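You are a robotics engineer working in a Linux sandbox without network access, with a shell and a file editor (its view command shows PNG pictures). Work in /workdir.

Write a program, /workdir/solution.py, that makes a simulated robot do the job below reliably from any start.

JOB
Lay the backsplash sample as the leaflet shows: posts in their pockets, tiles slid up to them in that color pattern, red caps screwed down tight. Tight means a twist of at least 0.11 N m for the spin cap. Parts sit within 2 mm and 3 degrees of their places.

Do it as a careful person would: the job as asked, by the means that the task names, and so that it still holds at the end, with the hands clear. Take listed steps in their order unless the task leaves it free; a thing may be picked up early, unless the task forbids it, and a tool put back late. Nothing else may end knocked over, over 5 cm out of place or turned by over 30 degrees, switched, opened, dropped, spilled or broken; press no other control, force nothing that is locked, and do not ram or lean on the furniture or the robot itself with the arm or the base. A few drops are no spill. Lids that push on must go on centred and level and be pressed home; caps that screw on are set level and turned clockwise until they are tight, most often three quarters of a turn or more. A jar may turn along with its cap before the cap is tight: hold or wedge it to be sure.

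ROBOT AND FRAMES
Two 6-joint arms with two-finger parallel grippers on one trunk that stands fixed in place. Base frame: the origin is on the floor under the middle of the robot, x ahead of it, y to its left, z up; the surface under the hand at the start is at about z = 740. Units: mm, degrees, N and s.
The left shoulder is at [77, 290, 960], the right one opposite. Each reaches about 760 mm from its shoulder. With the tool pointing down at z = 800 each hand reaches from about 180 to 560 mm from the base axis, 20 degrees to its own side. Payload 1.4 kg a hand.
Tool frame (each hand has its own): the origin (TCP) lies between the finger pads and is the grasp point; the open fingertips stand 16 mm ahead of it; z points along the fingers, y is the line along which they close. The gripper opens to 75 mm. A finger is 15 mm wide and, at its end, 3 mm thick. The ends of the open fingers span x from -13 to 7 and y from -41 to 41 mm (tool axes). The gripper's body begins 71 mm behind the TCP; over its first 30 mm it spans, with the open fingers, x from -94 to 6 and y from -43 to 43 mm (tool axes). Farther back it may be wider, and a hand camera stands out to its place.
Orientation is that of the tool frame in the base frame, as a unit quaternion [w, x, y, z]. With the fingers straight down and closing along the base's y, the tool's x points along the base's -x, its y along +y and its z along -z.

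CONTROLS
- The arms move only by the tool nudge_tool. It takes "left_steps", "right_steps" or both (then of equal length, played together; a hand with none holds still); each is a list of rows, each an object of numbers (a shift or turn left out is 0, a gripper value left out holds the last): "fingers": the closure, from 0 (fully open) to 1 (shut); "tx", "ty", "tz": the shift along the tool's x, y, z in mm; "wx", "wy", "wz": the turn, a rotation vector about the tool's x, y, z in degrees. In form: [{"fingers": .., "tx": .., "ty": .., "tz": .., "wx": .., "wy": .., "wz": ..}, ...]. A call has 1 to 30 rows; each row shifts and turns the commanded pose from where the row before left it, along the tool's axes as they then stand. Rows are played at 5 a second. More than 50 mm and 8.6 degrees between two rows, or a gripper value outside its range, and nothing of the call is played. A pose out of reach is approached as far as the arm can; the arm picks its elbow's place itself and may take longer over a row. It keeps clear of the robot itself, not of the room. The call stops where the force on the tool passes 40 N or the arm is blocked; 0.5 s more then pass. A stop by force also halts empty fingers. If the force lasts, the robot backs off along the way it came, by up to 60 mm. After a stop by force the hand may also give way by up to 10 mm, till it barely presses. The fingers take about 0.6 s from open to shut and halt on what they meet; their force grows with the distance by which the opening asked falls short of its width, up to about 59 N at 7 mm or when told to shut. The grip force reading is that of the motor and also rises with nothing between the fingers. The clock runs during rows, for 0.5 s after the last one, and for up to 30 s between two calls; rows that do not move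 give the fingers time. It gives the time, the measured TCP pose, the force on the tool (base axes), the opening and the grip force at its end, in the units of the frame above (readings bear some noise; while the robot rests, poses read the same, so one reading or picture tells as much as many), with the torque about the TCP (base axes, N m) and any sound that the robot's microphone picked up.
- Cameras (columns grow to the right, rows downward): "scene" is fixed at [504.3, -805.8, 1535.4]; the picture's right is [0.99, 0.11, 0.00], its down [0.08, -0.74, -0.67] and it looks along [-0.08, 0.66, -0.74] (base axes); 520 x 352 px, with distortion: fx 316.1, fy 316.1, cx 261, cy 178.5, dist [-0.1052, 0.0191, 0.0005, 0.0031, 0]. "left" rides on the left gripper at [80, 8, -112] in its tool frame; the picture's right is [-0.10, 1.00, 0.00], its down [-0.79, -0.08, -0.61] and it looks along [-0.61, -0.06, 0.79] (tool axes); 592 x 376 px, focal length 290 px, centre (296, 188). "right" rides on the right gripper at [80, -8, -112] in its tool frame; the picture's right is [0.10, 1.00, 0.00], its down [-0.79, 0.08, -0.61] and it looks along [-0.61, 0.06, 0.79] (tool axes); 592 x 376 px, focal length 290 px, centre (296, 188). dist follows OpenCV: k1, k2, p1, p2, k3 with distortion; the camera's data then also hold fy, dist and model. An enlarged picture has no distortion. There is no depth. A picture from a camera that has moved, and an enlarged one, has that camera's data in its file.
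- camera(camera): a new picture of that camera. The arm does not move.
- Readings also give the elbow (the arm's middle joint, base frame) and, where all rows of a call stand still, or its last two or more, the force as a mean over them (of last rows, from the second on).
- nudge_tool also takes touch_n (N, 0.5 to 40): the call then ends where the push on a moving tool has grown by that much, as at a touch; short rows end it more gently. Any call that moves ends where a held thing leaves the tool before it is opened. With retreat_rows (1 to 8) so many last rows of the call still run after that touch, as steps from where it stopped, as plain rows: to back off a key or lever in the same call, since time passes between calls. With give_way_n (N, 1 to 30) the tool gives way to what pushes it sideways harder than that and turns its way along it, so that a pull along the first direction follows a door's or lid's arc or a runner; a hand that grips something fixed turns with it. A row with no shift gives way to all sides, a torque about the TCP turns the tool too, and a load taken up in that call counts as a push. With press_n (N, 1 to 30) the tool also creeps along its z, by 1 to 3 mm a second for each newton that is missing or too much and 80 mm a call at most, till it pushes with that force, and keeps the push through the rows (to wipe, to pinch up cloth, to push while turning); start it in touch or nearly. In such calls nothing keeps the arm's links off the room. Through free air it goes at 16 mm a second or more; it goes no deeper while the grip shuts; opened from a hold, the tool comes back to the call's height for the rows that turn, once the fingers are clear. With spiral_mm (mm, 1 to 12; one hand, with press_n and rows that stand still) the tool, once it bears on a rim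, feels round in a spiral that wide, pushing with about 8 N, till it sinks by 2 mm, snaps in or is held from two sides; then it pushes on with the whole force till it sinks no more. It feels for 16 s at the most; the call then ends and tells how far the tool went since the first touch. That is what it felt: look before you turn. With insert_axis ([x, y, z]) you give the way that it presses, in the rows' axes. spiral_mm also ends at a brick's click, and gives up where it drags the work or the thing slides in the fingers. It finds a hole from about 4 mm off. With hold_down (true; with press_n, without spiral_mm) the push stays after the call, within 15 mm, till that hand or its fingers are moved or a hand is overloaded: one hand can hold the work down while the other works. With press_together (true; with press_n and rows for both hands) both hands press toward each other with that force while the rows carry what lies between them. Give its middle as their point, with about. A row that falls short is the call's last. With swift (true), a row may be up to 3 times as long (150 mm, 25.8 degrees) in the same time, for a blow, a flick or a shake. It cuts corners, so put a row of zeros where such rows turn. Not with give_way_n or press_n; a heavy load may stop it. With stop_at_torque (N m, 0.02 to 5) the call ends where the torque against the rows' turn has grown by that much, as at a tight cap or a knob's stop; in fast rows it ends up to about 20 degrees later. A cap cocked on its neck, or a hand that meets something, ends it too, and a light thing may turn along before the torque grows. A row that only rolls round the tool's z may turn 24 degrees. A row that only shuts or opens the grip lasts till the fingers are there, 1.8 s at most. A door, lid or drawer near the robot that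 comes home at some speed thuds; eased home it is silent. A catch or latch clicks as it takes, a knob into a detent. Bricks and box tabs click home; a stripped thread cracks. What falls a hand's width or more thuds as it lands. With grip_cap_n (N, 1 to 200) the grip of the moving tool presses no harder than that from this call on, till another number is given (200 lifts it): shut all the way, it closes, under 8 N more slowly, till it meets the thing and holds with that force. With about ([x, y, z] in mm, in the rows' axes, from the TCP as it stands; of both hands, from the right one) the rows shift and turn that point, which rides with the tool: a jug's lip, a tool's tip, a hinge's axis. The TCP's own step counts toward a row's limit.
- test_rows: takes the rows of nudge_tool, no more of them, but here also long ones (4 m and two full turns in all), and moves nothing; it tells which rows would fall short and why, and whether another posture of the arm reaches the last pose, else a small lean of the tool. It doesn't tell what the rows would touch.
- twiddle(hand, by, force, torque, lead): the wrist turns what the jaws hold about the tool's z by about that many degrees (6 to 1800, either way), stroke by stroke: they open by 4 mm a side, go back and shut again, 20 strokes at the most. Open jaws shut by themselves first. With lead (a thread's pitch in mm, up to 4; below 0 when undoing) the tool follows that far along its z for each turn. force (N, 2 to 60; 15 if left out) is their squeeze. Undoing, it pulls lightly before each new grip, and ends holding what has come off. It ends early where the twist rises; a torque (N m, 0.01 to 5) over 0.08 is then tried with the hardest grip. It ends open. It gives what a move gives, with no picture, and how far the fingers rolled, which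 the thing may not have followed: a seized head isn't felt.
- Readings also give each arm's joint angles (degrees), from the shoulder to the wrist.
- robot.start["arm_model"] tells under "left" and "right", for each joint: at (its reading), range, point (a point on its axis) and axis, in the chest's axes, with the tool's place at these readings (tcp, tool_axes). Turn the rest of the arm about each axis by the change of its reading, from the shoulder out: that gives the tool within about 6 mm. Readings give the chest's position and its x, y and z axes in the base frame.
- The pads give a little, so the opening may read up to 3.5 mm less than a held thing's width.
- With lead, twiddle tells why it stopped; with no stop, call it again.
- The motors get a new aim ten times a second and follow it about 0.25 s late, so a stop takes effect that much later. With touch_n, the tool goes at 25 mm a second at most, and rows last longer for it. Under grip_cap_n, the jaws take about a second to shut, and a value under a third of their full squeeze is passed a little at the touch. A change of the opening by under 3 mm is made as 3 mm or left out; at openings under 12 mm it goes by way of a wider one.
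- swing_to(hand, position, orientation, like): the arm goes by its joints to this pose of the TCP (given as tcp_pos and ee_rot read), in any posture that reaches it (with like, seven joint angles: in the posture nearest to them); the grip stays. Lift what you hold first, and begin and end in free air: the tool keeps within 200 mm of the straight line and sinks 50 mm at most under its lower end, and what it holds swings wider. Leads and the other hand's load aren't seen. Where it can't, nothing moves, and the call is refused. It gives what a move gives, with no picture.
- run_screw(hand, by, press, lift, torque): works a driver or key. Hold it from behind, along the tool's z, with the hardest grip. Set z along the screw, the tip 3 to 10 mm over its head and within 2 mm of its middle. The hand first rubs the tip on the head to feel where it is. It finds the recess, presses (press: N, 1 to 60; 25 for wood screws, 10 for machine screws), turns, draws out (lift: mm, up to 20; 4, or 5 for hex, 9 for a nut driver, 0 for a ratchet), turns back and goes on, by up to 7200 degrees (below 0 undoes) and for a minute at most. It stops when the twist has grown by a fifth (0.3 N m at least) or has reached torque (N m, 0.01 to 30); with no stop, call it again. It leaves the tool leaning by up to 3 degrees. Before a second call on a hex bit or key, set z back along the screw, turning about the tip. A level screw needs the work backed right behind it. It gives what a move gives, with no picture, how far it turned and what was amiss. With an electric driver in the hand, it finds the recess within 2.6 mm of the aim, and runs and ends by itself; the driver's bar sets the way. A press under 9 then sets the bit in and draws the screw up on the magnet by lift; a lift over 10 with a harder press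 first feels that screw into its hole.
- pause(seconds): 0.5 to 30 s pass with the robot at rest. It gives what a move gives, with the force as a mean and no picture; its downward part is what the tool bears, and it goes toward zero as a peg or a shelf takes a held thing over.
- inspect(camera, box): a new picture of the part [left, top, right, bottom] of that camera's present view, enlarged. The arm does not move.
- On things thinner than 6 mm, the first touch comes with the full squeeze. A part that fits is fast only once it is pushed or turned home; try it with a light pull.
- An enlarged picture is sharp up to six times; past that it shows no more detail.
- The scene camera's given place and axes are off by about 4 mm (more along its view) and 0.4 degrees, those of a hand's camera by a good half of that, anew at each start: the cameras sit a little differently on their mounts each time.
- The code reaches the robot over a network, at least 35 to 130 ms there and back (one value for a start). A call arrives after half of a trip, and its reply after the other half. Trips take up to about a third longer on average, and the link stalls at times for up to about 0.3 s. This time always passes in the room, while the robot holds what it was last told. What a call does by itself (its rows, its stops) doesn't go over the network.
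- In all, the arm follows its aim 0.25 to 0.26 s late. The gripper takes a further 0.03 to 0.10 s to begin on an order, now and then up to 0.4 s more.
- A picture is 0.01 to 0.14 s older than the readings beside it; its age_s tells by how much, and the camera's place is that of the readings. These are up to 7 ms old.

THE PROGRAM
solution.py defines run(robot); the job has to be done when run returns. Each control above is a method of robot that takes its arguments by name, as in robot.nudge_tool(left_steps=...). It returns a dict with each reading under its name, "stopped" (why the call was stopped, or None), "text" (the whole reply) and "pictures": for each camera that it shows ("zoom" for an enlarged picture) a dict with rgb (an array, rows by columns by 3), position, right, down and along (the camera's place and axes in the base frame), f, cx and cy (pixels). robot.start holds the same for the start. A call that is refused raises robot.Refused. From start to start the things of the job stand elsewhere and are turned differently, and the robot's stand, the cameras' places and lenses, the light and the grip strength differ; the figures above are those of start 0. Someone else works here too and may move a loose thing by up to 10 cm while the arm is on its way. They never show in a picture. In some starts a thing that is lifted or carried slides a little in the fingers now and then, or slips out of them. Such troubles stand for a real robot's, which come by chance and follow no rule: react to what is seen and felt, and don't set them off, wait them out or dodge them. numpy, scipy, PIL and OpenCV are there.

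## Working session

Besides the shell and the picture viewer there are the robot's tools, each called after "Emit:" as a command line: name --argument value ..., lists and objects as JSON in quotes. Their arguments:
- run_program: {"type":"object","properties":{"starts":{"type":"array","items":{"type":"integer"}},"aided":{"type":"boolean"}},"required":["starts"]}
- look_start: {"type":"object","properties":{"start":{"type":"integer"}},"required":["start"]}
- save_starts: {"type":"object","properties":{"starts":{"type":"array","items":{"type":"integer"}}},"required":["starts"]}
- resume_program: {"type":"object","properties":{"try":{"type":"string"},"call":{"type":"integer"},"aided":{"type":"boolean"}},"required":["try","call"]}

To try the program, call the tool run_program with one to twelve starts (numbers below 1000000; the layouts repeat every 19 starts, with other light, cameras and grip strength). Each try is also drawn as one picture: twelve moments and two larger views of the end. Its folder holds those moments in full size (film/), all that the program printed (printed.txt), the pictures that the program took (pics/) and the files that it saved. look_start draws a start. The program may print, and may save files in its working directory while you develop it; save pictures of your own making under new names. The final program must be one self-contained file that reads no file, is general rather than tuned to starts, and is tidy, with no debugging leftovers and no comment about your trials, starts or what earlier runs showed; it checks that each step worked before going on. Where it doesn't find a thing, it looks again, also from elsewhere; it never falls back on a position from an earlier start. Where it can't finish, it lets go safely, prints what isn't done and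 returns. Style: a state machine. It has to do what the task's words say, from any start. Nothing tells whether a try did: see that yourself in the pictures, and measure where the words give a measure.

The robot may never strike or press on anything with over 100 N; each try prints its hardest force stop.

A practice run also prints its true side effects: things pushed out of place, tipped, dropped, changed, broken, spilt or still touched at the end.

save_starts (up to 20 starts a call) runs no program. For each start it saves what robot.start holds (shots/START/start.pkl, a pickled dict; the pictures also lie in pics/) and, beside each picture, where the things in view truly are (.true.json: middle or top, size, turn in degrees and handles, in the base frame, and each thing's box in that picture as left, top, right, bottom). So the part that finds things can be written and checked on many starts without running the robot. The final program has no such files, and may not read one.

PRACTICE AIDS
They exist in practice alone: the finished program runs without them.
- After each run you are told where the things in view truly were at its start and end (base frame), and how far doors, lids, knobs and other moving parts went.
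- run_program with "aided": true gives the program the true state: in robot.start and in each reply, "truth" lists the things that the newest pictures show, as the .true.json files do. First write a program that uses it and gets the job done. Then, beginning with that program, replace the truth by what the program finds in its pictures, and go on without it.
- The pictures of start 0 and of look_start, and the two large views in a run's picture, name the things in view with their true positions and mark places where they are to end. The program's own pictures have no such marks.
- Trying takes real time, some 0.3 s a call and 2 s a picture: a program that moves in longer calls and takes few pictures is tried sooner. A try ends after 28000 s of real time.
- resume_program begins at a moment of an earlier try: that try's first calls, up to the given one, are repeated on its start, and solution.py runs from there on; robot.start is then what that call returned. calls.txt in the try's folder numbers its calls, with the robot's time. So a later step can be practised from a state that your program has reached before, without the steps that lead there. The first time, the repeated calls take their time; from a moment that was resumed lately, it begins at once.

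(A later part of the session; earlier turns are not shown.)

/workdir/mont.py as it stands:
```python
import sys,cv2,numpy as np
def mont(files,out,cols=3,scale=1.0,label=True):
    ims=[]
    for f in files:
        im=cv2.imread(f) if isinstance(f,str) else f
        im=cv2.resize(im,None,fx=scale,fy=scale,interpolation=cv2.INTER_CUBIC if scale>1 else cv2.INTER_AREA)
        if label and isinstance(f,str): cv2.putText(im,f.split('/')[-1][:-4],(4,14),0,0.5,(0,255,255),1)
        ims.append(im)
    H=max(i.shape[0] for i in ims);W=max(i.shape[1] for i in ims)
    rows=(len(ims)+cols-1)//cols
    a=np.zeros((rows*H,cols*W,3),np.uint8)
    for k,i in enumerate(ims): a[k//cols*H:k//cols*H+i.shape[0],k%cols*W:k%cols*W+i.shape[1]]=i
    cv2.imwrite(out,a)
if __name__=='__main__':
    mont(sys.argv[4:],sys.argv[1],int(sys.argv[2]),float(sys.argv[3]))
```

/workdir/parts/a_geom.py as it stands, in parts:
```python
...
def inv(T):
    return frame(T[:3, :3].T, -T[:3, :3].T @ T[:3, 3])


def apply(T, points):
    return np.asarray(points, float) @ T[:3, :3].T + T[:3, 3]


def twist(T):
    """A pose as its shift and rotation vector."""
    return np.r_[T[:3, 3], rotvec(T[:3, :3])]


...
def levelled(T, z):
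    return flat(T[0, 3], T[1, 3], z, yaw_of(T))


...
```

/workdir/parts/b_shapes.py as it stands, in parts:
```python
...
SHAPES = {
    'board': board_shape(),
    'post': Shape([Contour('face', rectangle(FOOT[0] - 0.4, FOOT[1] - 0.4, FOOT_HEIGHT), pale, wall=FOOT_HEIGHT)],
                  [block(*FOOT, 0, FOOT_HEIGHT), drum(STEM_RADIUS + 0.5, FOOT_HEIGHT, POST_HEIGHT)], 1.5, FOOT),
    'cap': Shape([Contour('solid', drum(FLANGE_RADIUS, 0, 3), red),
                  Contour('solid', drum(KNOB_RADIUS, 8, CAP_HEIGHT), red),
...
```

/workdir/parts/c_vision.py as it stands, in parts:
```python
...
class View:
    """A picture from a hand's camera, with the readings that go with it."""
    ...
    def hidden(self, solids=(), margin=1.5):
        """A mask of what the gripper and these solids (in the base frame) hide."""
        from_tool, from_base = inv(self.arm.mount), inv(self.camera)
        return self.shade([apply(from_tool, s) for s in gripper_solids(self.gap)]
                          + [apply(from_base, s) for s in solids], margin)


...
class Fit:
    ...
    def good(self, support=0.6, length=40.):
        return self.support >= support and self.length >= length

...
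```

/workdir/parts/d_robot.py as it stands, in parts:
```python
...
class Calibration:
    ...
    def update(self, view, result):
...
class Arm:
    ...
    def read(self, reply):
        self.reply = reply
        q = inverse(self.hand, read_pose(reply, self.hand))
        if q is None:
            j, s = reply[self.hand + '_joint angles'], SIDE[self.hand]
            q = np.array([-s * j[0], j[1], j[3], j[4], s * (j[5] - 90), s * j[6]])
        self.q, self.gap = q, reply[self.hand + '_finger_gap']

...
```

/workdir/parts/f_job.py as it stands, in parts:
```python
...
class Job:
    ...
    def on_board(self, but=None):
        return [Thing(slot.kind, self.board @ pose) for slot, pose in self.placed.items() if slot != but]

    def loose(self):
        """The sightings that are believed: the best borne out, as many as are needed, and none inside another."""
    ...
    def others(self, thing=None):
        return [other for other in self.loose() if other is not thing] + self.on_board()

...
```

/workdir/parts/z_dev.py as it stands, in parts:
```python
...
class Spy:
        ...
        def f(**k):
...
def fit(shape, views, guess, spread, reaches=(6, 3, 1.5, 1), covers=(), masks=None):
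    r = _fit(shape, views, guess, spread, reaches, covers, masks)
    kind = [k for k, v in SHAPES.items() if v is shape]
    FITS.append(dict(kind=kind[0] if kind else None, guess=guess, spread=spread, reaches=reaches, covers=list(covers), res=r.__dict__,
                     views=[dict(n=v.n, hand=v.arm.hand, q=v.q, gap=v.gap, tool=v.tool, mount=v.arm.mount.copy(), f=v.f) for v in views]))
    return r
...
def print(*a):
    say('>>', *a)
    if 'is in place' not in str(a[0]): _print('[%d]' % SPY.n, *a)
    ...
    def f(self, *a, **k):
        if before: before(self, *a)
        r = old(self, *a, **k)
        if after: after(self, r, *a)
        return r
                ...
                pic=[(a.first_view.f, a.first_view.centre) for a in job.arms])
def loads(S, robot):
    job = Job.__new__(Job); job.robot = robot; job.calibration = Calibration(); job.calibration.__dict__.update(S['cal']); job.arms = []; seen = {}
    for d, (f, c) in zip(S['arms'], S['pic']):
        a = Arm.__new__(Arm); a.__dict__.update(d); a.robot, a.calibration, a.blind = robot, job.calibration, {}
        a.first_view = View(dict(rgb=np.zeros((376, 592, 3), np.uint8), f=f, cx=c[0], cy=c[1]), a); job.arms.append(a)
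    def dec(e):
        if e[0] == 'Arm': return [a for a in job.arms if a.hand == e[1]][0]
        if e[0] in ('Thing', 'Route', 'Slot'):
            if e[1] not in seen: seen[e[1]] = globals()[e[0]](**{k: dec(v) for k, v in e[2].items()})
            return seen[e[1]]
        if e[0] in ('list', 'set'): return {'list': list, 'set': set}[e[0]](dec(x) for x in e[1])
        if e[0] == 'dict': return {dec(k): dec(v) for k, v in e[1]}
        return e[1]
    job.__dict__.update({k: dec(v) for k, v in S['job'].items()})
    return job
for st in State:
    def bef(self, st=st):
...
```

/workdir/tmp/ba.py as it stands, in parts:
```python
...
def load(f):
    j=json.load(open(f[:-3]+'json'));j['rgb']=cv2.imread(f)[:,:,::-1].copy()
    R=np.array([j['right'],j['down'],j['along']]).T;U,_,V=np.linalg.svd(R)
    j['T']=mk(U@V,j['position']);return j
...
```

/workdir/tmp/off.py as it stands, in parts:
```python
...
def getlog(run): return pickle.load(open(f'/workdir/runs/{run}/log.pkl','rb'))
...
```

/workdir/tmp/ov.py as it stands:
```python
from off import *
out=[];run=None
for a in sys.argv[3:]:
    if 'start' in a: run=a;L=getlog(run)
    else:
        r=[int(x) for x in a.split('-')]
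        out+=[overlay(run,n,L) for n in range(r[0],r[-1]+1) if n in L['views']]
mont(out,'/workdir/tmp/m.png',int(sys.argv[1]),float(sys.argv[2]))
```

Emit:
run_program --starts '[4,9,10,17]' --aided true

```text
start 4: the program ran to its end; ended at 1092 s after 724 calls; force stops 0; side effects: none; picture: runs/017_start4/film.png
truly, at the start (base frame, mm): tile backer board middle [534.0, -80.0, 749.0], turned -80.0 degrees; green long tile middle [610.0, -395.0, 758.0], turned -90.0 degrees; white long tile middle [610.0, 242.0, 758.0], turned -99.0 degrees; green long tile middle [531.0, 255.0, 758.0], turned -99.0 degrees; white half tile middle [530.0, -395.0, 758.0], turned -90.0 degrees; blue half tile middle [450.0, -395.0, 758.0], turned -90.0 degrees; leveling post middle [402.0, 180.0, 762.0], turned 149.0 degrees; leveling post middle [501.0, -491.0, 762.0], turned 49.0 degrees; spin cap middle [334.0, 198.0, 759.0], turned -14.0 degrees; spin cap middle [333.0, -479.0, 758.0], turned 137.0 degrees; left tile board middle [496.0, 261.0, 747.0], turned -99.0 degrees; right tile board middle [495.0, -395.0, 747.0], turned -90.0 degrees
truly, at the end (base frame, mm): tile backer board middle [534.0, -80.0, 749.0], turned -80.0 degrees; green long tile middle [508.0, -84.0, 758.0], turned 100.0 degrees; white long tile middle [574.0, -151.0, 758.0], turned -80.0 degrees; green long tile middle [547.0, 0.0, 758.0], turned 100.0 degrees; white half tile middle [489.0, 29.0, 758.0], turned 99.0 degrees; blue half tile middle [527.0, -197.0, 758.0], turned 101.0 degrees; spin cap middle [522.0, -4.0, 776.0], turned -99.0 degrees; spin cap middle [547.0, -155.0, 776.0], turned 15.0 degrees; right tile board middle [495.0, -395.0, 747.0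], turned -90.0 degrees; left tile board middle [496.0, 261.0, 747.0], turned -99.0 degrees
[61] Setback in GRASP: a pose is out of the right arm's reach.
[177] No white long tile is where it was seen.
[404] No green long tile is where it was seen.
[435] Setback in PUT: the right hand stays 8 mm from its aim.
[445] Setback in PUT: the right hand stays 7 mm from its aim.
[558] Setback in SCREW: the right hand stays 9 mm from its aim.
[723] The sample is laid and both caps are tight.
front middle g -0.6 0.1 z4.0 y0.0; rear right whi 0.5 0.7 z4.0 y0.0; rear left gree -0.1 0.3 z4.0 y0.0; front left whi -0.6 1.0 z4.0 y-1.0; front right bl -0.6 -0.8 z4.0 y1.0; left cap -0.5 1.4 z22.0 ; right cap -0.3 -0.2 z22.0

start 9: the program ran to its end; ended at 350 s after 248 calls; force stops 0; side effects: none; picture: runs/017_start9/film.png
truly, at the start (base frame, mm): tile backer board middle [540.0, -12.0, 749.0], turned -84.0 degrees; green long tile middle [632.0, -314.0, 758.0], turned -69.0 degrees; white long tile middle [616.0, 318.0, 758.0], turned -85.0 degrees; green long tile middle [536.0, 311.0, 758.0], turned -85.0 degrees; white half tile middle [557.0, -343.0, 758.0], turned -69.0 degrees; blue half tile middle [482.0, -371.0, 758.0], turned -69.0 degrees; leveling post middle [415.0, 397.0, 762.0], turned -172.0 degrees; leveling post middle [523.0, -253.0, 762.0], turned -120.0 degrees; spin cap middle [338.0, 301.0, 758.0], turned 74.0 degrees; spin cap middle [568.0, -420.0, 760.0], turned -146.0 degrees; right tile board middle [525.0, -355.0, 747.0], turned -69.0 degrees; left tile board middle [501.0, 308.0, 747.0], turned -85.0 degrees
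truly, at the end (base frame, mm): tile backer board middle [540.0, -11.0, 749.0], turned -84.0 degrees; green long tile middle [632.0, -314.0, 758.0], turned -69.0 degrees; white long tile middle [593.0, -83.0, 758.0], turned 96.0 degrees; green long tile middle [559.0, 67.0, 758.0], turned -84.0 degrees; white half tile middle [557.0, -343.0, 758.0], turned -69.0 degrees; blue half tile middle [482.0, -371.0, 758.0], turned -69.0 degrees; leveling post middle [531.0, 65.0, 768.0], turned -84.0 degrees; leveling post middle [547.0, -88.0, 768.0], turned -84.0 degrees; spin cap middle [568.0, -420.0, 760.0], turned -146.0 degrees; left tile board middle [501.0, 308.0, 747.0], turned -85.0 degrees; right tile board middle [525.0, -355.0, 747.0], turned -69.0 degrees
[216] The rear right white long tile does not sit as it should.
[216] Setback in PLAN: there is no way to bring a white long tile to its place.
[225] Setback in PLAN: there is no way to bring a white long tile to its place.
[232] Setback in PLAN: there is no way to bring a white long tile to its place.
[239] Setback in PLAN: there is no way to bring a white long tile to its place.
[246] Setback in PLAN: there is no way to bring a white long tile to its place.
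[247] Not done: rear right white long tile, front left white half tile, front middle green long tile, front right blue half tile, left cap, right cap.
front middle g 311.0 86.2 z4.0 y15.0; rear right whi 0.7 18.8 z4.0 y0.0; rear left gree 0.8 0.6 z4.0 y0.0; front left whi 446.6 8.6 z4.0 y15.0; front right bl 237.4 -68.9 z4.0 y15.0; left post -0.1 -1.0 z14.0 y0.0; right post 0.9 -1.1 z14.0 y0.0; right cap 333.3 -14.9 z6.0

start 10: the program ran to its end; ended at 735 s after 533 calls; force stops 0; side effects: none; picture: runs/017_start10/film.png
truly, at the start (base frame, mm): tile backer board middle [545.0, -120.0, 749.0], turned 91.0 degrees; green long tile middle [600.0, -473.0, 758.0], turned -98.0 degrees; white long tile middle [653.0, 188.0, 758.0], turned -92.0 degrees; green long tile middle [573.0, 191.0, 758.0], turned -92.0 degrees; white half tile middle [521.0, -462.0, 758.0], turned -98.0 degrees; blue half tile middle [441.0, -452.0, 758.0], turned -98.0 degrees; leveling post middle [442.0, 277.0, 764.0], turned 15.0 degrees; leveling post middle [354.0, -421.0, 764.0], turned 127.0 degrees; spin cap middle [506.0, 271.0, 760.0], turned 156.0 degrees; spin cap middle [457.0, -537.0, 760.0], turned -176.0 degrees; right tile board middle [486.0, -458.0, 747.0], turned -98.0 degrees; left tile board middle [538.0, 193.0, 747.0], turned -92.0 degrees
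truly, at the end (base frame, mm): tile backer board middle [545.0, -120.0, 749.0], turned 91.0 degrees; green long tile middle [572.0, -119.0, 758.0], turned 91.0 degrees; white long tile middle [518.0, -43.0, 758.0], turned -89.0 degrees; green long tile middle [521.0, -196.0, 758.0], turned 91.0 degrees; white half tile middle [577.0, -234.0, 758.0], turned -89.0 degrees; blue half tile middle [441.0, -452.0, 758.0], turned -98.0 degrees; leveling post middle [544.0, -44.0, 768.0], turned -89.0 degrees; leveling post middle [547.0, -197.0, 768.0], turned -89.0 degrees; spin cap middle [505.0, 271.0, 760.0], turned 156.0 degrees; spin cap middle [457.0, -537.0, 760.0], turned -176.0 degrees; right tile board middle [486.0, -458.0, 747.0], turned -98.0 degrees; left tile board middle [538.0, 193.0, 747.0], turned -92.0 degrees
[86] The right post does not sit as it should.
[201] Setback in DRAW_NEARER: the left hand stays 7 mm from its aim.
[216] No white long tile is where it was seen.
[393] The front left white half tile does not sit as it should.
[428] Setback in PUT: the right hand stays 11 mm from its aim.
[486] Setback in GRASP: the right hand stays 7 mm from its aim.
[501] Setback in GRASP: the fingers closed to 0.0 mm on the white half tile.
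[503] Setback in PLAN: there is no way to bring a white half tile to its place.
[510] Setback in PLAN: there is no way to bring a white half tile to its place.
[517] Setback in PLAN: there is no way to bring a white half tile to its place.
[524] Setback in PLAN: there is no way to bring a white half tile to its place.
[532] Not done: front left white half tile, front right blue half tile, left cap, right cap.
front middle g 0.5 -0.6 z4.0 y0.0; rear right whi 1.1 -0.7 z4.0 y0.0; rear left gree 0.8 -1.1 z4.0 y0.0; front left whi 0.1 -3.6 z4.0 y0.0; front right bl -444.7 136.2 z4.0 y-9.0; right post -0.4 -0.3 z14.0 y0.0; left post -0.6 -0.7 z14.0 y0.0; right cap 315.2 33.2 z6.0 ; left cap -339.0 95.3 z6.0

start 17: the program ran to its end; ended at 790 s after 665 calls; force stops 0; side effects: none; picture: runs/017_start17/film.png
truly, at the start (base frame, mm): tile backer board middle [531.0, -49.0, 749.0], turned -99.0 degrees; green long tile middle [617.0, -400.0, 758.0], turned -99.0 degrees; white long tile middle [610.0, 255.0, 758.0], turned -90.0 degrees; green long tile middle [530.0, 255.0, 758.0], turned -90.0 degrees; white half tile middle [538.0, -387.0, 758.0], turned -99.0 degrees; blue half tile middle [459.0, -374.0, 758.0], turned -99.0 degrees; leveling post middle [456.0, 249.0, 764.0], turned -62.0 degrees; leveling post middle [391.0, -466.0, 761.0], turned -122.0 degrees; spin cap middle [361.0, 353.0, 758.0], turned 77.0 degrees; spin cap middle [431.0, -295.0, 760.0], turned 67.0 degrees; right tile board middle [504.0, -381.0, 747.0], turned -99.0 degrees; left tile board middle [495.0, 255.0, 747.0], turned -90.0 degrees
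truly, at the end (base frame, mm): tile backer board middle [531.0, -48.0, 749.0], turned -99.0 degrees; green long tile middle [617.0, -400.0, 758.0], turned -99.0 degrees; white long tile middle [569.0, -131.0, 758.0], turned -99.0 degrees; green long tile middle [568.0, 24.0, 758.0], turned -99.0 degrees; white half tile middle [538.0, -387.0, 758.0], turned -99.0 degrees; blue half tile middle [459.0, -374.0, 758.0], turned -99.0 degrees; leveling post middle [543.0, 28.0, 768.0], turned -98.0 degrees; leveling post middle [519.0, -125.0, 768.0], turned 81.0 degrees; spin cap middle [361.0, 353.0, 758.0], turned 77.0 degrees; spin cap middle [431.0, -295.0, 760.0], turned 67.0 degrees; right tile board middle [504.0, -381.0, 747.0], turned -99.0 degrees; left tile board middle [495.0, 255.0, 747.0], turned -90.0 degrees
[236] The rear right white long tile does not sit as it should.
[264] The rear right white long tile does not sit as it should.
[296] The rear right white long tile does not sit as it should.
[344] The rear right white long tile does not sit as it should.
[382] The rear right white long tile does not sit as it should.
[406] The rear right white long tile does not sit as it should.
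[438] The rear right white long tile does not sit as it should.
[462] The rear right white long tile does not sit as it should.
[488] The rear right white long tile does not sit as it should.
[517] The rear right white long tile does not sit as it should.
[565] The rear right white long tile does not sit as it should.
[590] The rear right white long tile does not sit as it should.
[615] The rear right white long tile does not sit as it should.
[663] The rear right white long tile does not sit as it should.
[664] Not done: rear right white long tile, front left white half tile, front middle green long tile, front right blue half tile, left cap, right cap.
front middle g 334.2 166.4 z4.0 y0.0; rear right whi -0.4 24.1 z4.0 y0.0; rear left gree -0.5 -1.1 z4.0 y0.0; front left whi 448.3 86.3 z4.0 y0.0; front right bl 218.6 6.3 z4.0 y0.0; left post -0.5 -0.0 z14.0 y1.0; right post 1.5 0.2 z14.0 y0.0; left cap -293.1 -230.6 z4.0 ; right cap 183.2 -60.1 z6.0
```

```bash
cd /workdir && grep -B4 -A1 "does not sit" runs/017_start9/log.txt runs/017_start17/log.txt runs/017_start10/log.txt -h | grep -E "track|MEAS|CHECK" | cut -c1-200; cd tmp; python3 ov.py 3 0.9 017_start9 215-216 017_start17 235-236 264 017_start10 393
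```

```text
[213 278s] CHECK right
[216 281s]  track white l [-2.4 -0.9 -2.1 -1.   0.1  0.1] s0.99 l363 s0.47 l156 s0.96 l333 s0.99 l363
[216 281s]  MEASURE rear right white long tile [-2.4 21.1 -2.1 -1.   0.1  0.1]
[233 335s] CHECK right
[236 338s]  track white l [-2.3  1.2 -1.2 -0.3 -0.4 -0.5] s0.98 l384 s0.40 l108 s0.21 l57 s0.98 l384
[236 338s]  MEASURE rear right white long tile [-2.3 23.2 -1.2 -0.3 -0.4 -0.5]
[261 365s] CHECK right
[264 367s]  track white l [-2.3  0.2 -1.2 -0.2 -0.3 -0.5] s0.98 l384 s0.42 l111 s0.23 l63 s0.98 l384
[264 367s]  MEASURE rear right white long tile [-2.3 22.2 -1.2 -0.2 -0.3 -0.5]
[293 399s] CHECK right
[296 402s]  track white l [-2.3  1.  -1.2 -0.3 -0.3 -0.4] s0.98 l381 s0.42 l114 s0.26 l81 s0.98 l381
[296 402s]  MEASURE rear right white long tile [-2.3 23.  -1.2 -0.3 -0.3 -0.4]
[341 445s] CHECK right
[344 448s]  track white l [-2.4  1.2 -1.2 -0.3 -0.3 -0.2] s0.98 l381 s0.40 l108 s0.25 l69 s0.98 l381
[344 448s]  MEASURE rear right white long tile [-2.4 23.2 -1.2 -0.3 -0.3 -0.2]
[379 483s] CHECK right
[382 486s]  track white l [-2.2  1.3 -1.2 -0.4 -0.4 -0.4] s0.98 l384 s0.44 l120 s0.24 l69 s0.98 l384
[382 486s]  MEASURE rear right white long tile [-2.2 23.3 -1.2 -0.4 -0.4 -0.4]
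[403 512s] CHECK right
[406 514s]  track white l [-2.3  1.2 -1.2 -0.2 -0.3 -0.2] s0.98 l384 s0.43 l117 s0.27 l75 s0.98 l384
[406 514s]  MEASURE rear right white long tile [-2.3 23.2 -1.2 -0.2 -0.3 -0.2]
[435 546s] CHECK right
[438 548s]  track white l [-2.2  0.8 -1.1 -0.3 -0.4 -0.6] s0.98 l384 s0.39 l105 s0.25 l69 s0.98 l384
[438 548s]  MEASURE rear right white long tile [-2.2 22.8 -1.1 -0.3 -0.4 -0.6]
[459 573s] CHECK right
[462 576s]  track white l [-2.4  1.  -1.2 -0.3 -0.3 -0.3] s0.97 l378 s0.42 l114 s0.25 l69 s0.97 l378
[462 576s]  MEASURE rear right white long tile [-2.4 23.  -1.2 -0.3 -0.3 -0.3]
[485 603s] CHECK right
[488 605s]  track white l [-2.1  1.5 -1.1 -0.4 -0.4 -0.5] s0.99 l387 s0.39 l105 s0.27 l75 s0.99 l387
[488 605s]  MEASURE rear right white long tile [-2.1 23.5 -1.1 -0.4 -0.4 -0.5]
[514 634s] CHECK right
[517 637s]  track white l [-2.3  2.3 -1.2 -0.3 -0.3 -0.5] s0.97 l378 s0.42 l111 s0.23 l63 s0.97 l378
[517 637s]  MEASURE rear right white long tile [-2.3 24.3 -1.2 -0.3 -0.3 -0.5]
[562 680s] CHECK right
[565 683s]  track white l [-2.2  1.5 -1.2 -0.3 -0.4 -0.6] s0.96 l375 s0.41 l111 s0.29 l81 s0.96 l375
[565 683s]  MEASURE rear right white long tile [-2.2 23.5 -1.2 -0.3 -0.4 -0.6]
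[587 708s] CHECK right
[590 711s]  track white l [-2.3 -0.1 -1.1 -0.3 -0.4 -0.3] s0.98 l384 s0.40 l108 s0.25 l72 s0.98 l384
[590 711s]  MEASURE rear right white long tile [-2.3 21.9 -1.1 -0.3 -0.4 -0.3]
[612 737s] CHECK right
[615 740s]  track white l [-2.3  1.8 -1.1 -0.3 -0.4 -0.4] s0.98 l384 s0.33 l90 s0.27 l72 s0.98 l384
[615 740s]  MEASURE rear right white long tile [-2.3 23.8 -1.1 -0.3 -0.4 -0.4]
[660 783s] CHECK right
[663 785s]  track white l [-2.3  1.3 -1.2 -0.3 -0.3 -0.2] s0.98 l384 s0.42 l114 s0.24 l66 s0.98 l384
[663 785s]  MEASURE rear right white long tile [-2.3 23.3 -1.2 -0.3 -0.3 -0.2]
[83 117s] CHECK left
[86 119s]  track post [ 0.2 -0.5  2.3 -4.9  0.2  1. ] s1.00 l126
[86 119s]  MEASURE right post [ 0.2 -0.5  2.3 -4.9  0.2  1. ]
[390 529s] CHECK right
[393 532s]  track white h [ 2.1 -0.3 -1.9 -0.1  0.5 -0.1] s0.97 l183 s0.97 l183 s0.25 l51 s0.12 l27
[393 532s]  MEASURE front left white half tile [ 2.1 -0.3 -1.9 -0.1  0.5 -0.1]
```

View /workdir/tmp/m.png

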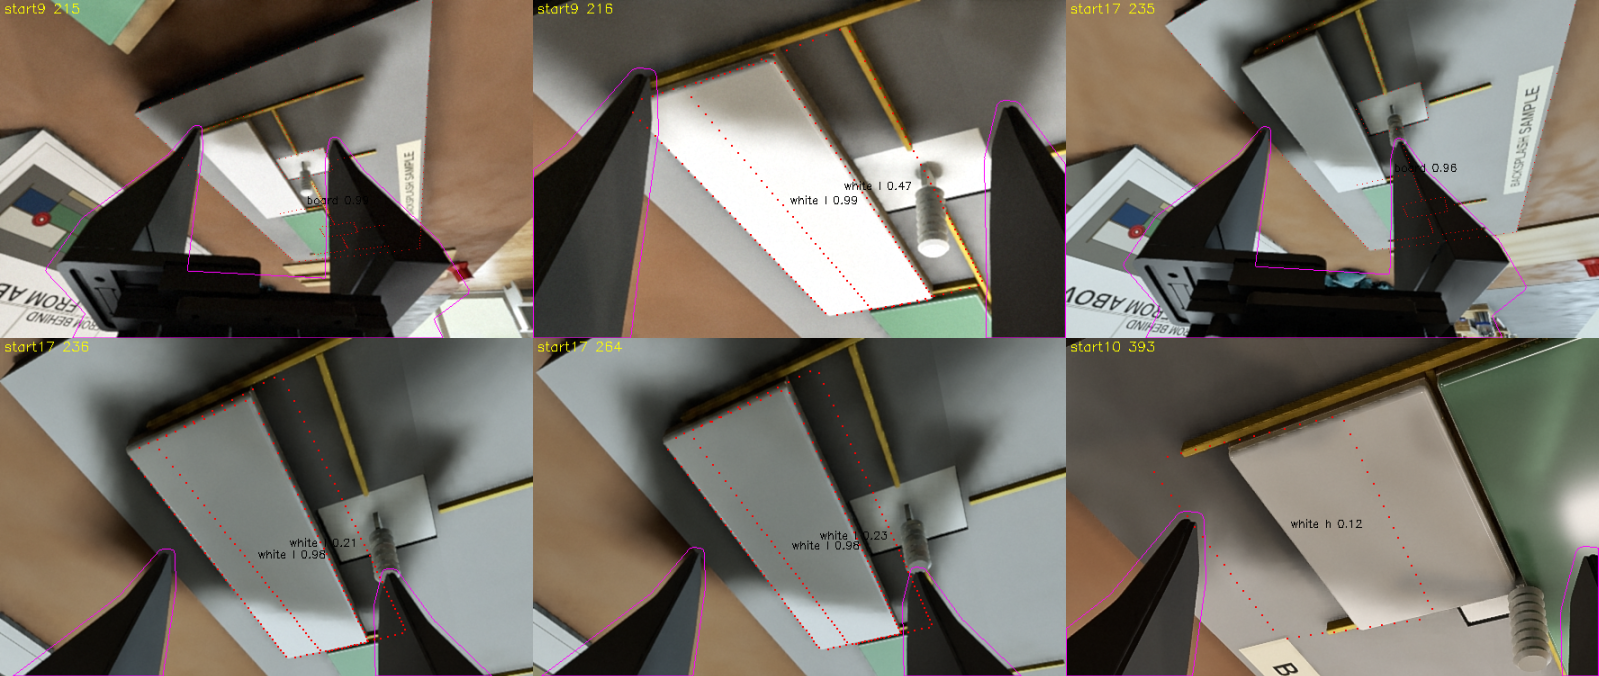

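```bash
cd /workdir/tmp && sed -n 30,70p off.py; cat > rp.py <<'E'
from off import *
import copy
src=open('/workdir/parts/z_dev.py').read()
exec(src[src.index('def loads'):src.index('for st in State')])
class Replay:
    class Refused(Exception): pass
    def __init__(s,run,n): s.run=run;s.L=getlog(run);s.log={l['n']:l for l in s.L['log']};s.n=n
    def pic(s,n):
        v=s.L['views'][n];return dict(rgb=cv2.imread(f'/workdir/runs/{s.run}/v%03d.png'%n)[:,:,::-1],f=v['f'],cx=v['centre'][0],cy=v['centre'][1])
    def view(s,job,n):
        v=s.L['views'][n];a=[a for a in job.arms if a.hand==v['hand']][0];a.q,a.gap=v['q'],v['gap'];job.arm=a;return View(s.pic(n),a)
def snaps(run): return pickle.load(open(f'/workdir/runs/{run}/snaps.pkl','rb'))
def job_at(run,S,n):
    j=loads(copy.deepcopy(S[n][1]),Replay(run,n))
    for a in j.arms: a.__dict__.setdefault('caution',0)
    return j
def checks(runs):
    for run in runs:
        S=snaps(run);L=getlog(run);log={l['n']:l for l in L['log']}
        for n,(st,_) in S.items():
            if st!='CHECK': continue
            k=n+1
            while k in log and log[k]['name']!='camera': k+=1
            if k+1 in log and log[k+1]['name']=='inspect': yield run,S,n,k
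E
cat > t20.py <<'E'
from rp import *
np.set_printoptions(precision=1)
rows=[];seen=set()
for run,S,n,k in checks(sys.argv[1:]):
    j=job_at(run,S,n);slot=j.route.slot
    if not slot.row: continue
    key=(run,slot,round(j.placed[slot][1,3]))
    if key in seen: continue
    seen.add(key)
    v=j.robot.view(j,k);z=j.robot.view(j,k+1)
    solids=[s for t in j.others() for s in t.solids]
    m=[v.hidden(solids)]
    r=fit(SHAPES['board'],[v],j.board,(6,6,6,2,2,2),(8,4,2,1),masks=m)
    if r.good(.7,200): j.calibration.update(v,r)
    B=fit(SHAPES['board'],[v],j.board,(3,3,3,.7,.7,.5),(3,1.5,1),masks=m).pose
    tall=[s for o in j.on_board(but=slot) if o.kind in('post','cap') for s in o.solids];sh=SHAPES[slot.kind];mz=[z.hidden(tall)]
    A=fit(sh,[z],B@j.placed[slot],(3,5,2,3,3,3),(4,2.5,1.5,1),masks=mz)
    if A.support<.75: continue
    g=levelled(inv(B)@A.pose,0)
    Bf=fit(sh,[z],B@g,(3,5,.2,.15,.15,3),(2.5,1.5,1),masks=mz)
    j.placed[slot]=g;solids=[s for t in j.loose() for s in t.solids]+[apply(B@p,s) for sl,p in j.placed.items() for s in SHAPES[sl.kind].solids]
    B2=fit(SHAPES['board'],[v,z],j.board,(3,3,3,.7,.7,.5),(3,1.5,1),masks=[v.hidden(solids),z.hidden(solids)]).pose
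    C=fit(sh,[z],B2@g,(3,5,.2,.15,.15,3),(2.5,1.5,1),masks=mz)
    o=[twist(inv(slot.home)@inv(b)@f.pose) for b,f in((B,A),(B,Bf),(B2,C))];rows.append(np.r_[o[0],o[1],o[2]])
    print(run[4:],k,str(slot)[:22].ljust(22),o[0],'|',o[1][[0,1,5]],'%.2f'%Bf.support,'|',o[2][[0,1,5]],'%.2f'%C.support)
R=np.array(rows);home=abs(R[:,1])<5
print('rms x',[np.sqrt((R[:,i]**2).mean()).round(2) for i in(0,6,12)],'y',[np.sqrt((R[home,i]**2).mean()).round(2) for i in(1,7,13)],'z',R[:,2].mean())
E
python3 t20.py 015_start{0,2,6,12} 017_start{4,9,10,17}
```

```text
        im=np.uint8(view.rgb[:,:,::-1]).copy()
        if mask: cv2.drawContours(im,cv2.findContours(view.hidden(),cv2.RETR_LIST,cv2.CHAIN_APPROX_NONE)[0],-1,(255,0,255),1)
    for kind,f in items:
        sh=SHAPES[kind];T=inv(view.camera)@f.pose
        for c in sh.contours:
            P,n=trace(c,T,view,sh.spacing*1.3);S=apply(T,P)
            for u in view.project(S[S[:,2]>30]):
                if 0<=u[0]<im.shape[1] and 0<=u[1]<im.shape[0]: im[int(u[1]):int(u[1])+1+(view.f>400),int(u[0]):int(u[0])+1+(view.f>400)]=(0,0,255) if kind!="cap" else (255,255,0)
        u=view.project(T[:3,3]);cv2.putText(im,'%s %.2f'%(kind[:7],f.support),(int(u[0])-20,int(u[1])),0,.4,(0,0,0),1)
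    return im
def startview(run,h,arm):
    st=pickle.load(open(run+'/start.pkl','rb')) if os.path.exists(run+'/start.pkl') else pickle.load(open('/workdir/shots/0/start.pkl','rb'))
    j=loadpic(f'{run}/pics/000_{h}.png');T=reading_pose(st,h);arm.q=inverse(h,T);arm.gap=st[h+'_finger_gap'];arm.mount=inv(T)@j['T'];arm.mount[:3,3]=(80,8*SIDE[h],-112)
    v=View(j,arm);f=fit(finger_shape(v.gap),[v],v.tool,(2,2,2,.25,.25,.25),(6,4,2,1),masks=[np.zeros((376,592),np.uint8)])
    arm.mount=inv(f.pose)@v.camera;return f
class Frozen:
    def __init__(s,d): s.d=d;s.hand=d['hand'];s.mount=d['mount'];s.q=d['q'];s.gap=d['gap']
    def true_pose(s,q): return s.d['tool']
def getlog(run): return pickle.load(open(f'/workdir/runs/{run}/log.pkl','rb'))
def getview(run,n,L=None,d=None):
    L=L or getlog(run);v=L['views'][n]
    return View(dict(rgb=cv2.imread(f'/workdir/runs/{run}/v{n:03d}.png')[:,:,::-1].copy(),f=v['f'],cx=v['centre'][0],cy=v['centre'][1]),Frozen(d or v))
def overlay(run,n,L=None,last=2):
    L=L or getlog(run);F=[f for f in L['fits'] if f['kind'] and any(v['n']==n for v in f['views'])];im=None
    best={}
    for f in F: best[(f['kind'],tuple(np.round(f['res']['pose'][:2,3]/25)))]=f
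    for f in best.values():
        v=getview(run,n,L,[v for v in f['views'] if v['n']==n][0]);im=draw(v,[(f['kind'],Fit(**f['res']))],im)
    if im is None: im=draw(getview(run,n,L),[])
    cv2.putText(im,f'{run[4:]} {n}',(4,14),0,.5,(0,255,255),1);return im
start0 208 rear left green long t [-0.3 22.4 -0.1 -0.5  0.4  0.3] | [-0.4 22.4  0.3] 0.82 | [-0.4 22.4  0.3] 0.84
start0 221 rear left green long t [ 0.4 -0.5 -0.8 -0.3  0.3  0.2] | [ 0.3 -0.6  0.1] 0.99 | [ 0.3 -0.3 -0. ] 1.00
start0 255 rear right white long  [ 0.9 22.1 -0.4 -0.3  0.4 -0.1] | [ 0.7 22.1 -0.1] 1.00 | [ 0.7 22.2 -0. ] 1.00
start0 269 rear right white long  [ 0.5 -0.4 -0.5  0.   0.3  0. ] | [ 0.5 -0.4  0. ] 1.00 | [ 0.4 -0.3  0. ] 1.00
start0 300 front right blue half  [  1.  -22.9  -2.3   0.4   1.2   0.9] | [  0.7 -23.1   0.3] 0.63 | [  0.1 -23.    0.4] 0.78
start0 311 front right blue half  [ 0.9  0.5 -1.9  0.5  1.3  0.1] | [-0.5  0.4 -0.1] 0.90 | [-0.6  0.4 -0.2] 0.90
start0 337 front left white half  [ -0.6 -22.1  -0.7   0.2  -1.2   0.2] | [ -0.7 -22.1   0.1] 0.78 | [ -0.2 -22.1   0.2] 0.84
start2 128 rear left green long t [ 0.3 23.3 -0.1  0.  -0.4 -0.1] | [ 0.2 23.3 -0.1] 0.98 | [ 0.1 23.3 -0.1] 0.98
start2 141 rear left green long t [ 0.2 -0.6 -0.5  0.1 -0.1  0. ] | [ 0.3 -0.5  0. ] 0.97 | [ 0.1 -0.4  0. ] 0.97
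start2 176 rear right white long  [-0.7 22.4  0.1 -0.1 -0.3 -0.2] | [-0.8 22.4 -0.2] 1.00 | [-0.7 22.5 -0.2] 1.00
start2 188 rear right white long  [-0.3  0.2 -1.  -0.6 -0.3 -0. ] | [-0.2  0.2 -0. ] 0.96 | [-0.4 -0.4  0. ] 1.00
start2 278 front right blue half  [ -1.  -22.3  -1.9   0.2  -0.8  -0.5] | [ -0.2 -22.   -1.5] 0.48 | [ -0.5 -22.1  -1. ] 0.51
start2 291 front right blue half  [ 0.   0.5 -1.1  1.  -1.6 -0.3] | [-0.1  0.3  0. ] 0.82 | [-0.3  0.3 -0. ] 0.82
start2 333 front left white half  [ -0.2 -21.2  -0.6  -0.2  -1.6  -0.3] | [  0.1 -21.1  -0.4] 0.93 | [ -0.5 -21.2  -0.5] 0.73
start2 346 front left white half  [-0.2  0.8  0.1 -0.4  1.3 -0.1] | [ 0.1  0.9 -0. ] 0.91 | [1.  0.4 0. ] 0.88
start2 398 front middle green lon [ -3.2 -22.1   1.8   0.5   2.1   0.1] | [ -4.6 -23.8   2.1] 0.75 | [ -4.6 -23.8   2.1] 0.76
start2 451 front middle green lon [-0.3  0.5  0.5 -0.1 -0.3 -0. ] | [-0.6  0.5  0. ] 0.99 | [-0.7  0.5 -0. ] 0.99
start6 120 rear left green long t [ 0.  20.3  0.3 -0.2  0.4 -0.3] | [ 0.2 20.3 -0.3] 0.87 | [ 0.3 20.4 -0.3] 0.86
start6 133 rear left green long t [ 0.3 -0.1 -0.3 -0.3  0.2  0. ] | [ 0.2 -0.1  0. ] 0.96 | [ 0.3 -0.1  0. ] 0.96
start6 177 rear right white long  [ 0.2 23.9 -0.1 -0.2  0.5 -0.3] | [ 0.3 24.  -0.3] 1.00 | [ 0.3 24.  -0.3] 1.00
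start6 190 rear right white long  [-0.4  0.3 -0.8 -0.7 -0.3 -0. ] | [-0.3  0.3 -0. ] 0.95 | [-0.4 -0.1  0.1] 0.99
start6 215 front right blue half  [ -0.9 -22.8  -1.3   0.6  -1.2   0.2] | [ -0.9 -22.8   0. ] 0.78 | [ -0.9 -22.5   0.1] 0.82
start6 228 front right blue half  [-0.4  0.6 -0.7  0.4 -1.7  0.1] | [-0.6  0.7 -0. ] 0.87 | [-0.6  0.5 -0. ] 0.87
start6 264 front left white half  [  0.1 -20.4   0.   -0.2  -1.4  -0.3] | [ -0.5 -20.4  -0.4] 0.79 | [ -0.4 -20.4  -0.4] 0.79
start6 276 front left white half  [-0.   0.7  0.4 -0.3 -1.6  0.3] | [0.4 0.7 0.1] 0.89 | [0.4 0.6 0. ] 0.90
start6 318 front middle green lon [  1.3 -22.8  -0.2   2.3   0.6  -0.1] | [  1.6 -22.9   0. ] 0.90 | [ -0.3 -22.1  -0.1] 0.89
start6 331 front middle green lon [ 0.2  1.5  0.1 -0.2  0.6 -0.5] | [ 0.4  1.5 -0.4] 0.82 | [ 0.4  1.3 -0.4] 0.81
start12 133 rear left green long t [ 0.2 23.3  0.2 -0.1  0.3  0. ] | [ 0.3 23.3  0.1] 0.92 | [ 0.4 23.3  0. ] 0.92
start12 144 rear left green long t [ 0.  -0.4 -0.2 -0.   0.1  0. ] | [-0.1 -0.4  0. ] 0.97 | [ 0.2 -0.3 -0. ] 0.97
start12 194 rear right white long  [ 0.8 20.  -1.4 -0.5 -0.1 -0.2] | [ 0.2 19.6 -0.1] 0.99 | [ 0.3 19.7 -0.1] 0.99
start12 207 rear right white long  [-0.8 -0.2 -0.5 -0.1 -0.1  0. ] | [-0.7 -0.2  0. ] 1.00 | [-0.7 -0.1  0. ] 1.00
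start12 240 front right blue half  [ -0.3 -23.8  -0.6   0.1  -1.3   0.8] | [ -0.5 -23.8   0.8] 0.69 | [ -0.8 -23.9   0.9] 0.69
start12 253 front right blue half  [ 0.8  0.9 -0.3  0.6 -1.9 -0.3] | [ 0.4  0.8 -0.2] 0.82 | [ 0.7  0.7 -0.2] 0.82
start12 294 front left white half  [ -0.2 -22.5  -0.9  -0.9  -1.2   0.5] | [  0.1 -22.2   0.2] 0.87 | [  0.2 -22.3   0.2] 0.87
start12 306 front left white half  [-0.6  0.4 -1.4 -1.2 -0.9  0.3] | [0.1 0.8 0.1] 0.92 | [0.3 0.6 0.1] 0.91
start12 339 front middle green lon [  0.9 -21.9   0.5   2.   -0.   -0. ] | [  0.8 -22.1  -0. ] 0.90 | [  1.2 -21.9  -0.1] 0.87
start12 352 front middle green lon [ 0.4  0.6  1.1  0.1 -0.2  0.1] | [ 0.1  0.6 -0. ] 0.90 | [ 0.1  0.5 -0. ] 0.90
start4 137 rear left green long t [-0.1 21.3 -0.6 -0.  -0.2  0. ] | [-0.8 21.3  0. ] 0.99 | [-0.9 21.4  0.1] 0.99
start4 150 rear left green long t [ 0.6  1.6 -0.6 -0.3 -0.1  0. ] | [0.2 1.4 0.1] 0.97 | [0.2 1.3 0.1] 0.97
start4 256 rear right white long  [-0.5 22.3 -0.5 -1.9 -0.2 -0.4] | [-0.5 22.8 -0.3] 0.62 | [-0.9 22.7 -0.3] 0.61
start4 268 rear right white long  [-0.8  0.6 -1.1 -1.1  0.3  0.1] | [-0.4  0.1 -0.1] 0.87 | [-0.6 -0.1 -0.1] 0.96
start4 292 front right blue half  [ -0.  -19.2  -0.3   1.1  -1.7  -0.6] | [ -0.3 -19.4  -0.3] 0.64 | [ -1.1 -19.3  -0.5] 0.71
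start4 304 front right blue half  [-0.2  1.5 -1.   1.8 -2.  -0.7] | [-0.5  1.1 -0.2] 0.73 | [-1.   0.6 -0.1] 0.71
start4 376 front left white half  [ -1.1 -20.4  -0.5  -0.3  -2.1   0.1] | [ -2.1 -20.3  -0.1] 0.78 | [ -1.9 -19.9   0. ] 0.78
start4 389 front left white half  [-1.   1.3 -1.5 -0.1 -0.6 -0.2] | [1.  0.8 0.1] 0.94 | [1.  0.7 0.1] 1.00
start4 463 front middle green lon [ -1.2 -21.2   0.1  -0.5  -0.3  -0.4] | [ -1.2 -21.2  -0.4] 0.84 | [ -0.9 -20.3  -0.2] 0.84
start4 476 front middle green lon [ 0.5  1.2  0.3 -0.1 -1.  -0.4] | [ 0.1  1.3 -0.5] 0.77 | [ 0.2  1.1 -0.5] 0.73
start9 114 rear left green long t [ 0.3 23.2 -0.5 -0.6  0.1  0.1] | [ 0.1 23.2  0.1] 0.99 | [ 0.2 23.2  0.1] 0.99
start9 126 rear left green long t [ 0.1  0.4 -0.2 -0.3  0.2  0.5] | [0.1 0.4 0.5] 0.98 | [0.1 1.  0.5] 0.95
start9 215 rear right white long  [-2.4 21.1 -2.1 -1.   0.1  0.1] | [-0.4 19.4 -0.3] 0.66 | [-0.4 19.5 -0.3] 0.66
start10 178 rear left green long t [-0.2 22.   0.9 -0.4  0.6 -0.2] | [ 0.2 22.1 -0.3] 0.91 | [ 0.2 22.1 -0.3] 0.91
start10 190 rear left green long t [ 0.3 -0.5  0.6 -0.6  0.7  0.1] | [ 0.6 -0.4  0. ] 0.93 | [ 0.7 -0.4  0. ] 0.94
start10 256 rear right white long  [ 1.1 21.4 -0.1 -0.1 -0.   0.1] | [ 1.2 21.4  0.1] 0.99 | [ 1.2 21.5  0.1] 0.99
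start10 268 rear right white long  [-0.  -1.4 -1.1  0.9  0.6 -0.1] | [ 0.8 -1.2  0.1] 0.77 | [ 1.  -0.9  0. ] 0.84
start10 380 front left white half  [  0.  -24.   -1.5   1.1   0.3  -0.4] | [  0.5 -23.3   0.2] 0.64 | [  0.6 -23.    0.3] 0.80
start10 392 front left white half  [ 2.1 -0.3 -1.9 -0.1  0.5 -0.1] | [1.2 0.6 0.4] 0.84 | [1.2 0.3 0.4] 0.84
start10 464 front middle green lon [ -0.5 -21.   -0.6   0.1  -0.2   0.5] | [ -0.4 -20.7   0.3] 0.99 | [ -0.4 -20.7   0.3] 0.99
start10 477 front middle green lon [ 0.4 -0.6 -0.2  0.1  0.2  0. ] | [ 0.4 -0.6  0.1] 0.96 | [ 0.5 -0.5  0.1] 0.96
start17 133 rear left green long t [ 0.1 24.1 -0.4  0.4 -0.3 -1.1] | [ 0.3 23.5 -1.1] 0.99 | [ 0.1 23.7 -1. ] 0.99
start17 235 rear right white long  [-2.3 23.2 -1.2 -0.3 -0.4 -0.5] | [-2.1 22.9 -0.4] 0.89 | [-2.1 22.9 -0.4] 0.90
rms x [np.float64(0.86), np.float64(0.89), np.float64(0.91)] y [np.float64(0.8), np.float64(0.73), np.float64(0.64)] z -0.49498911922999583
```

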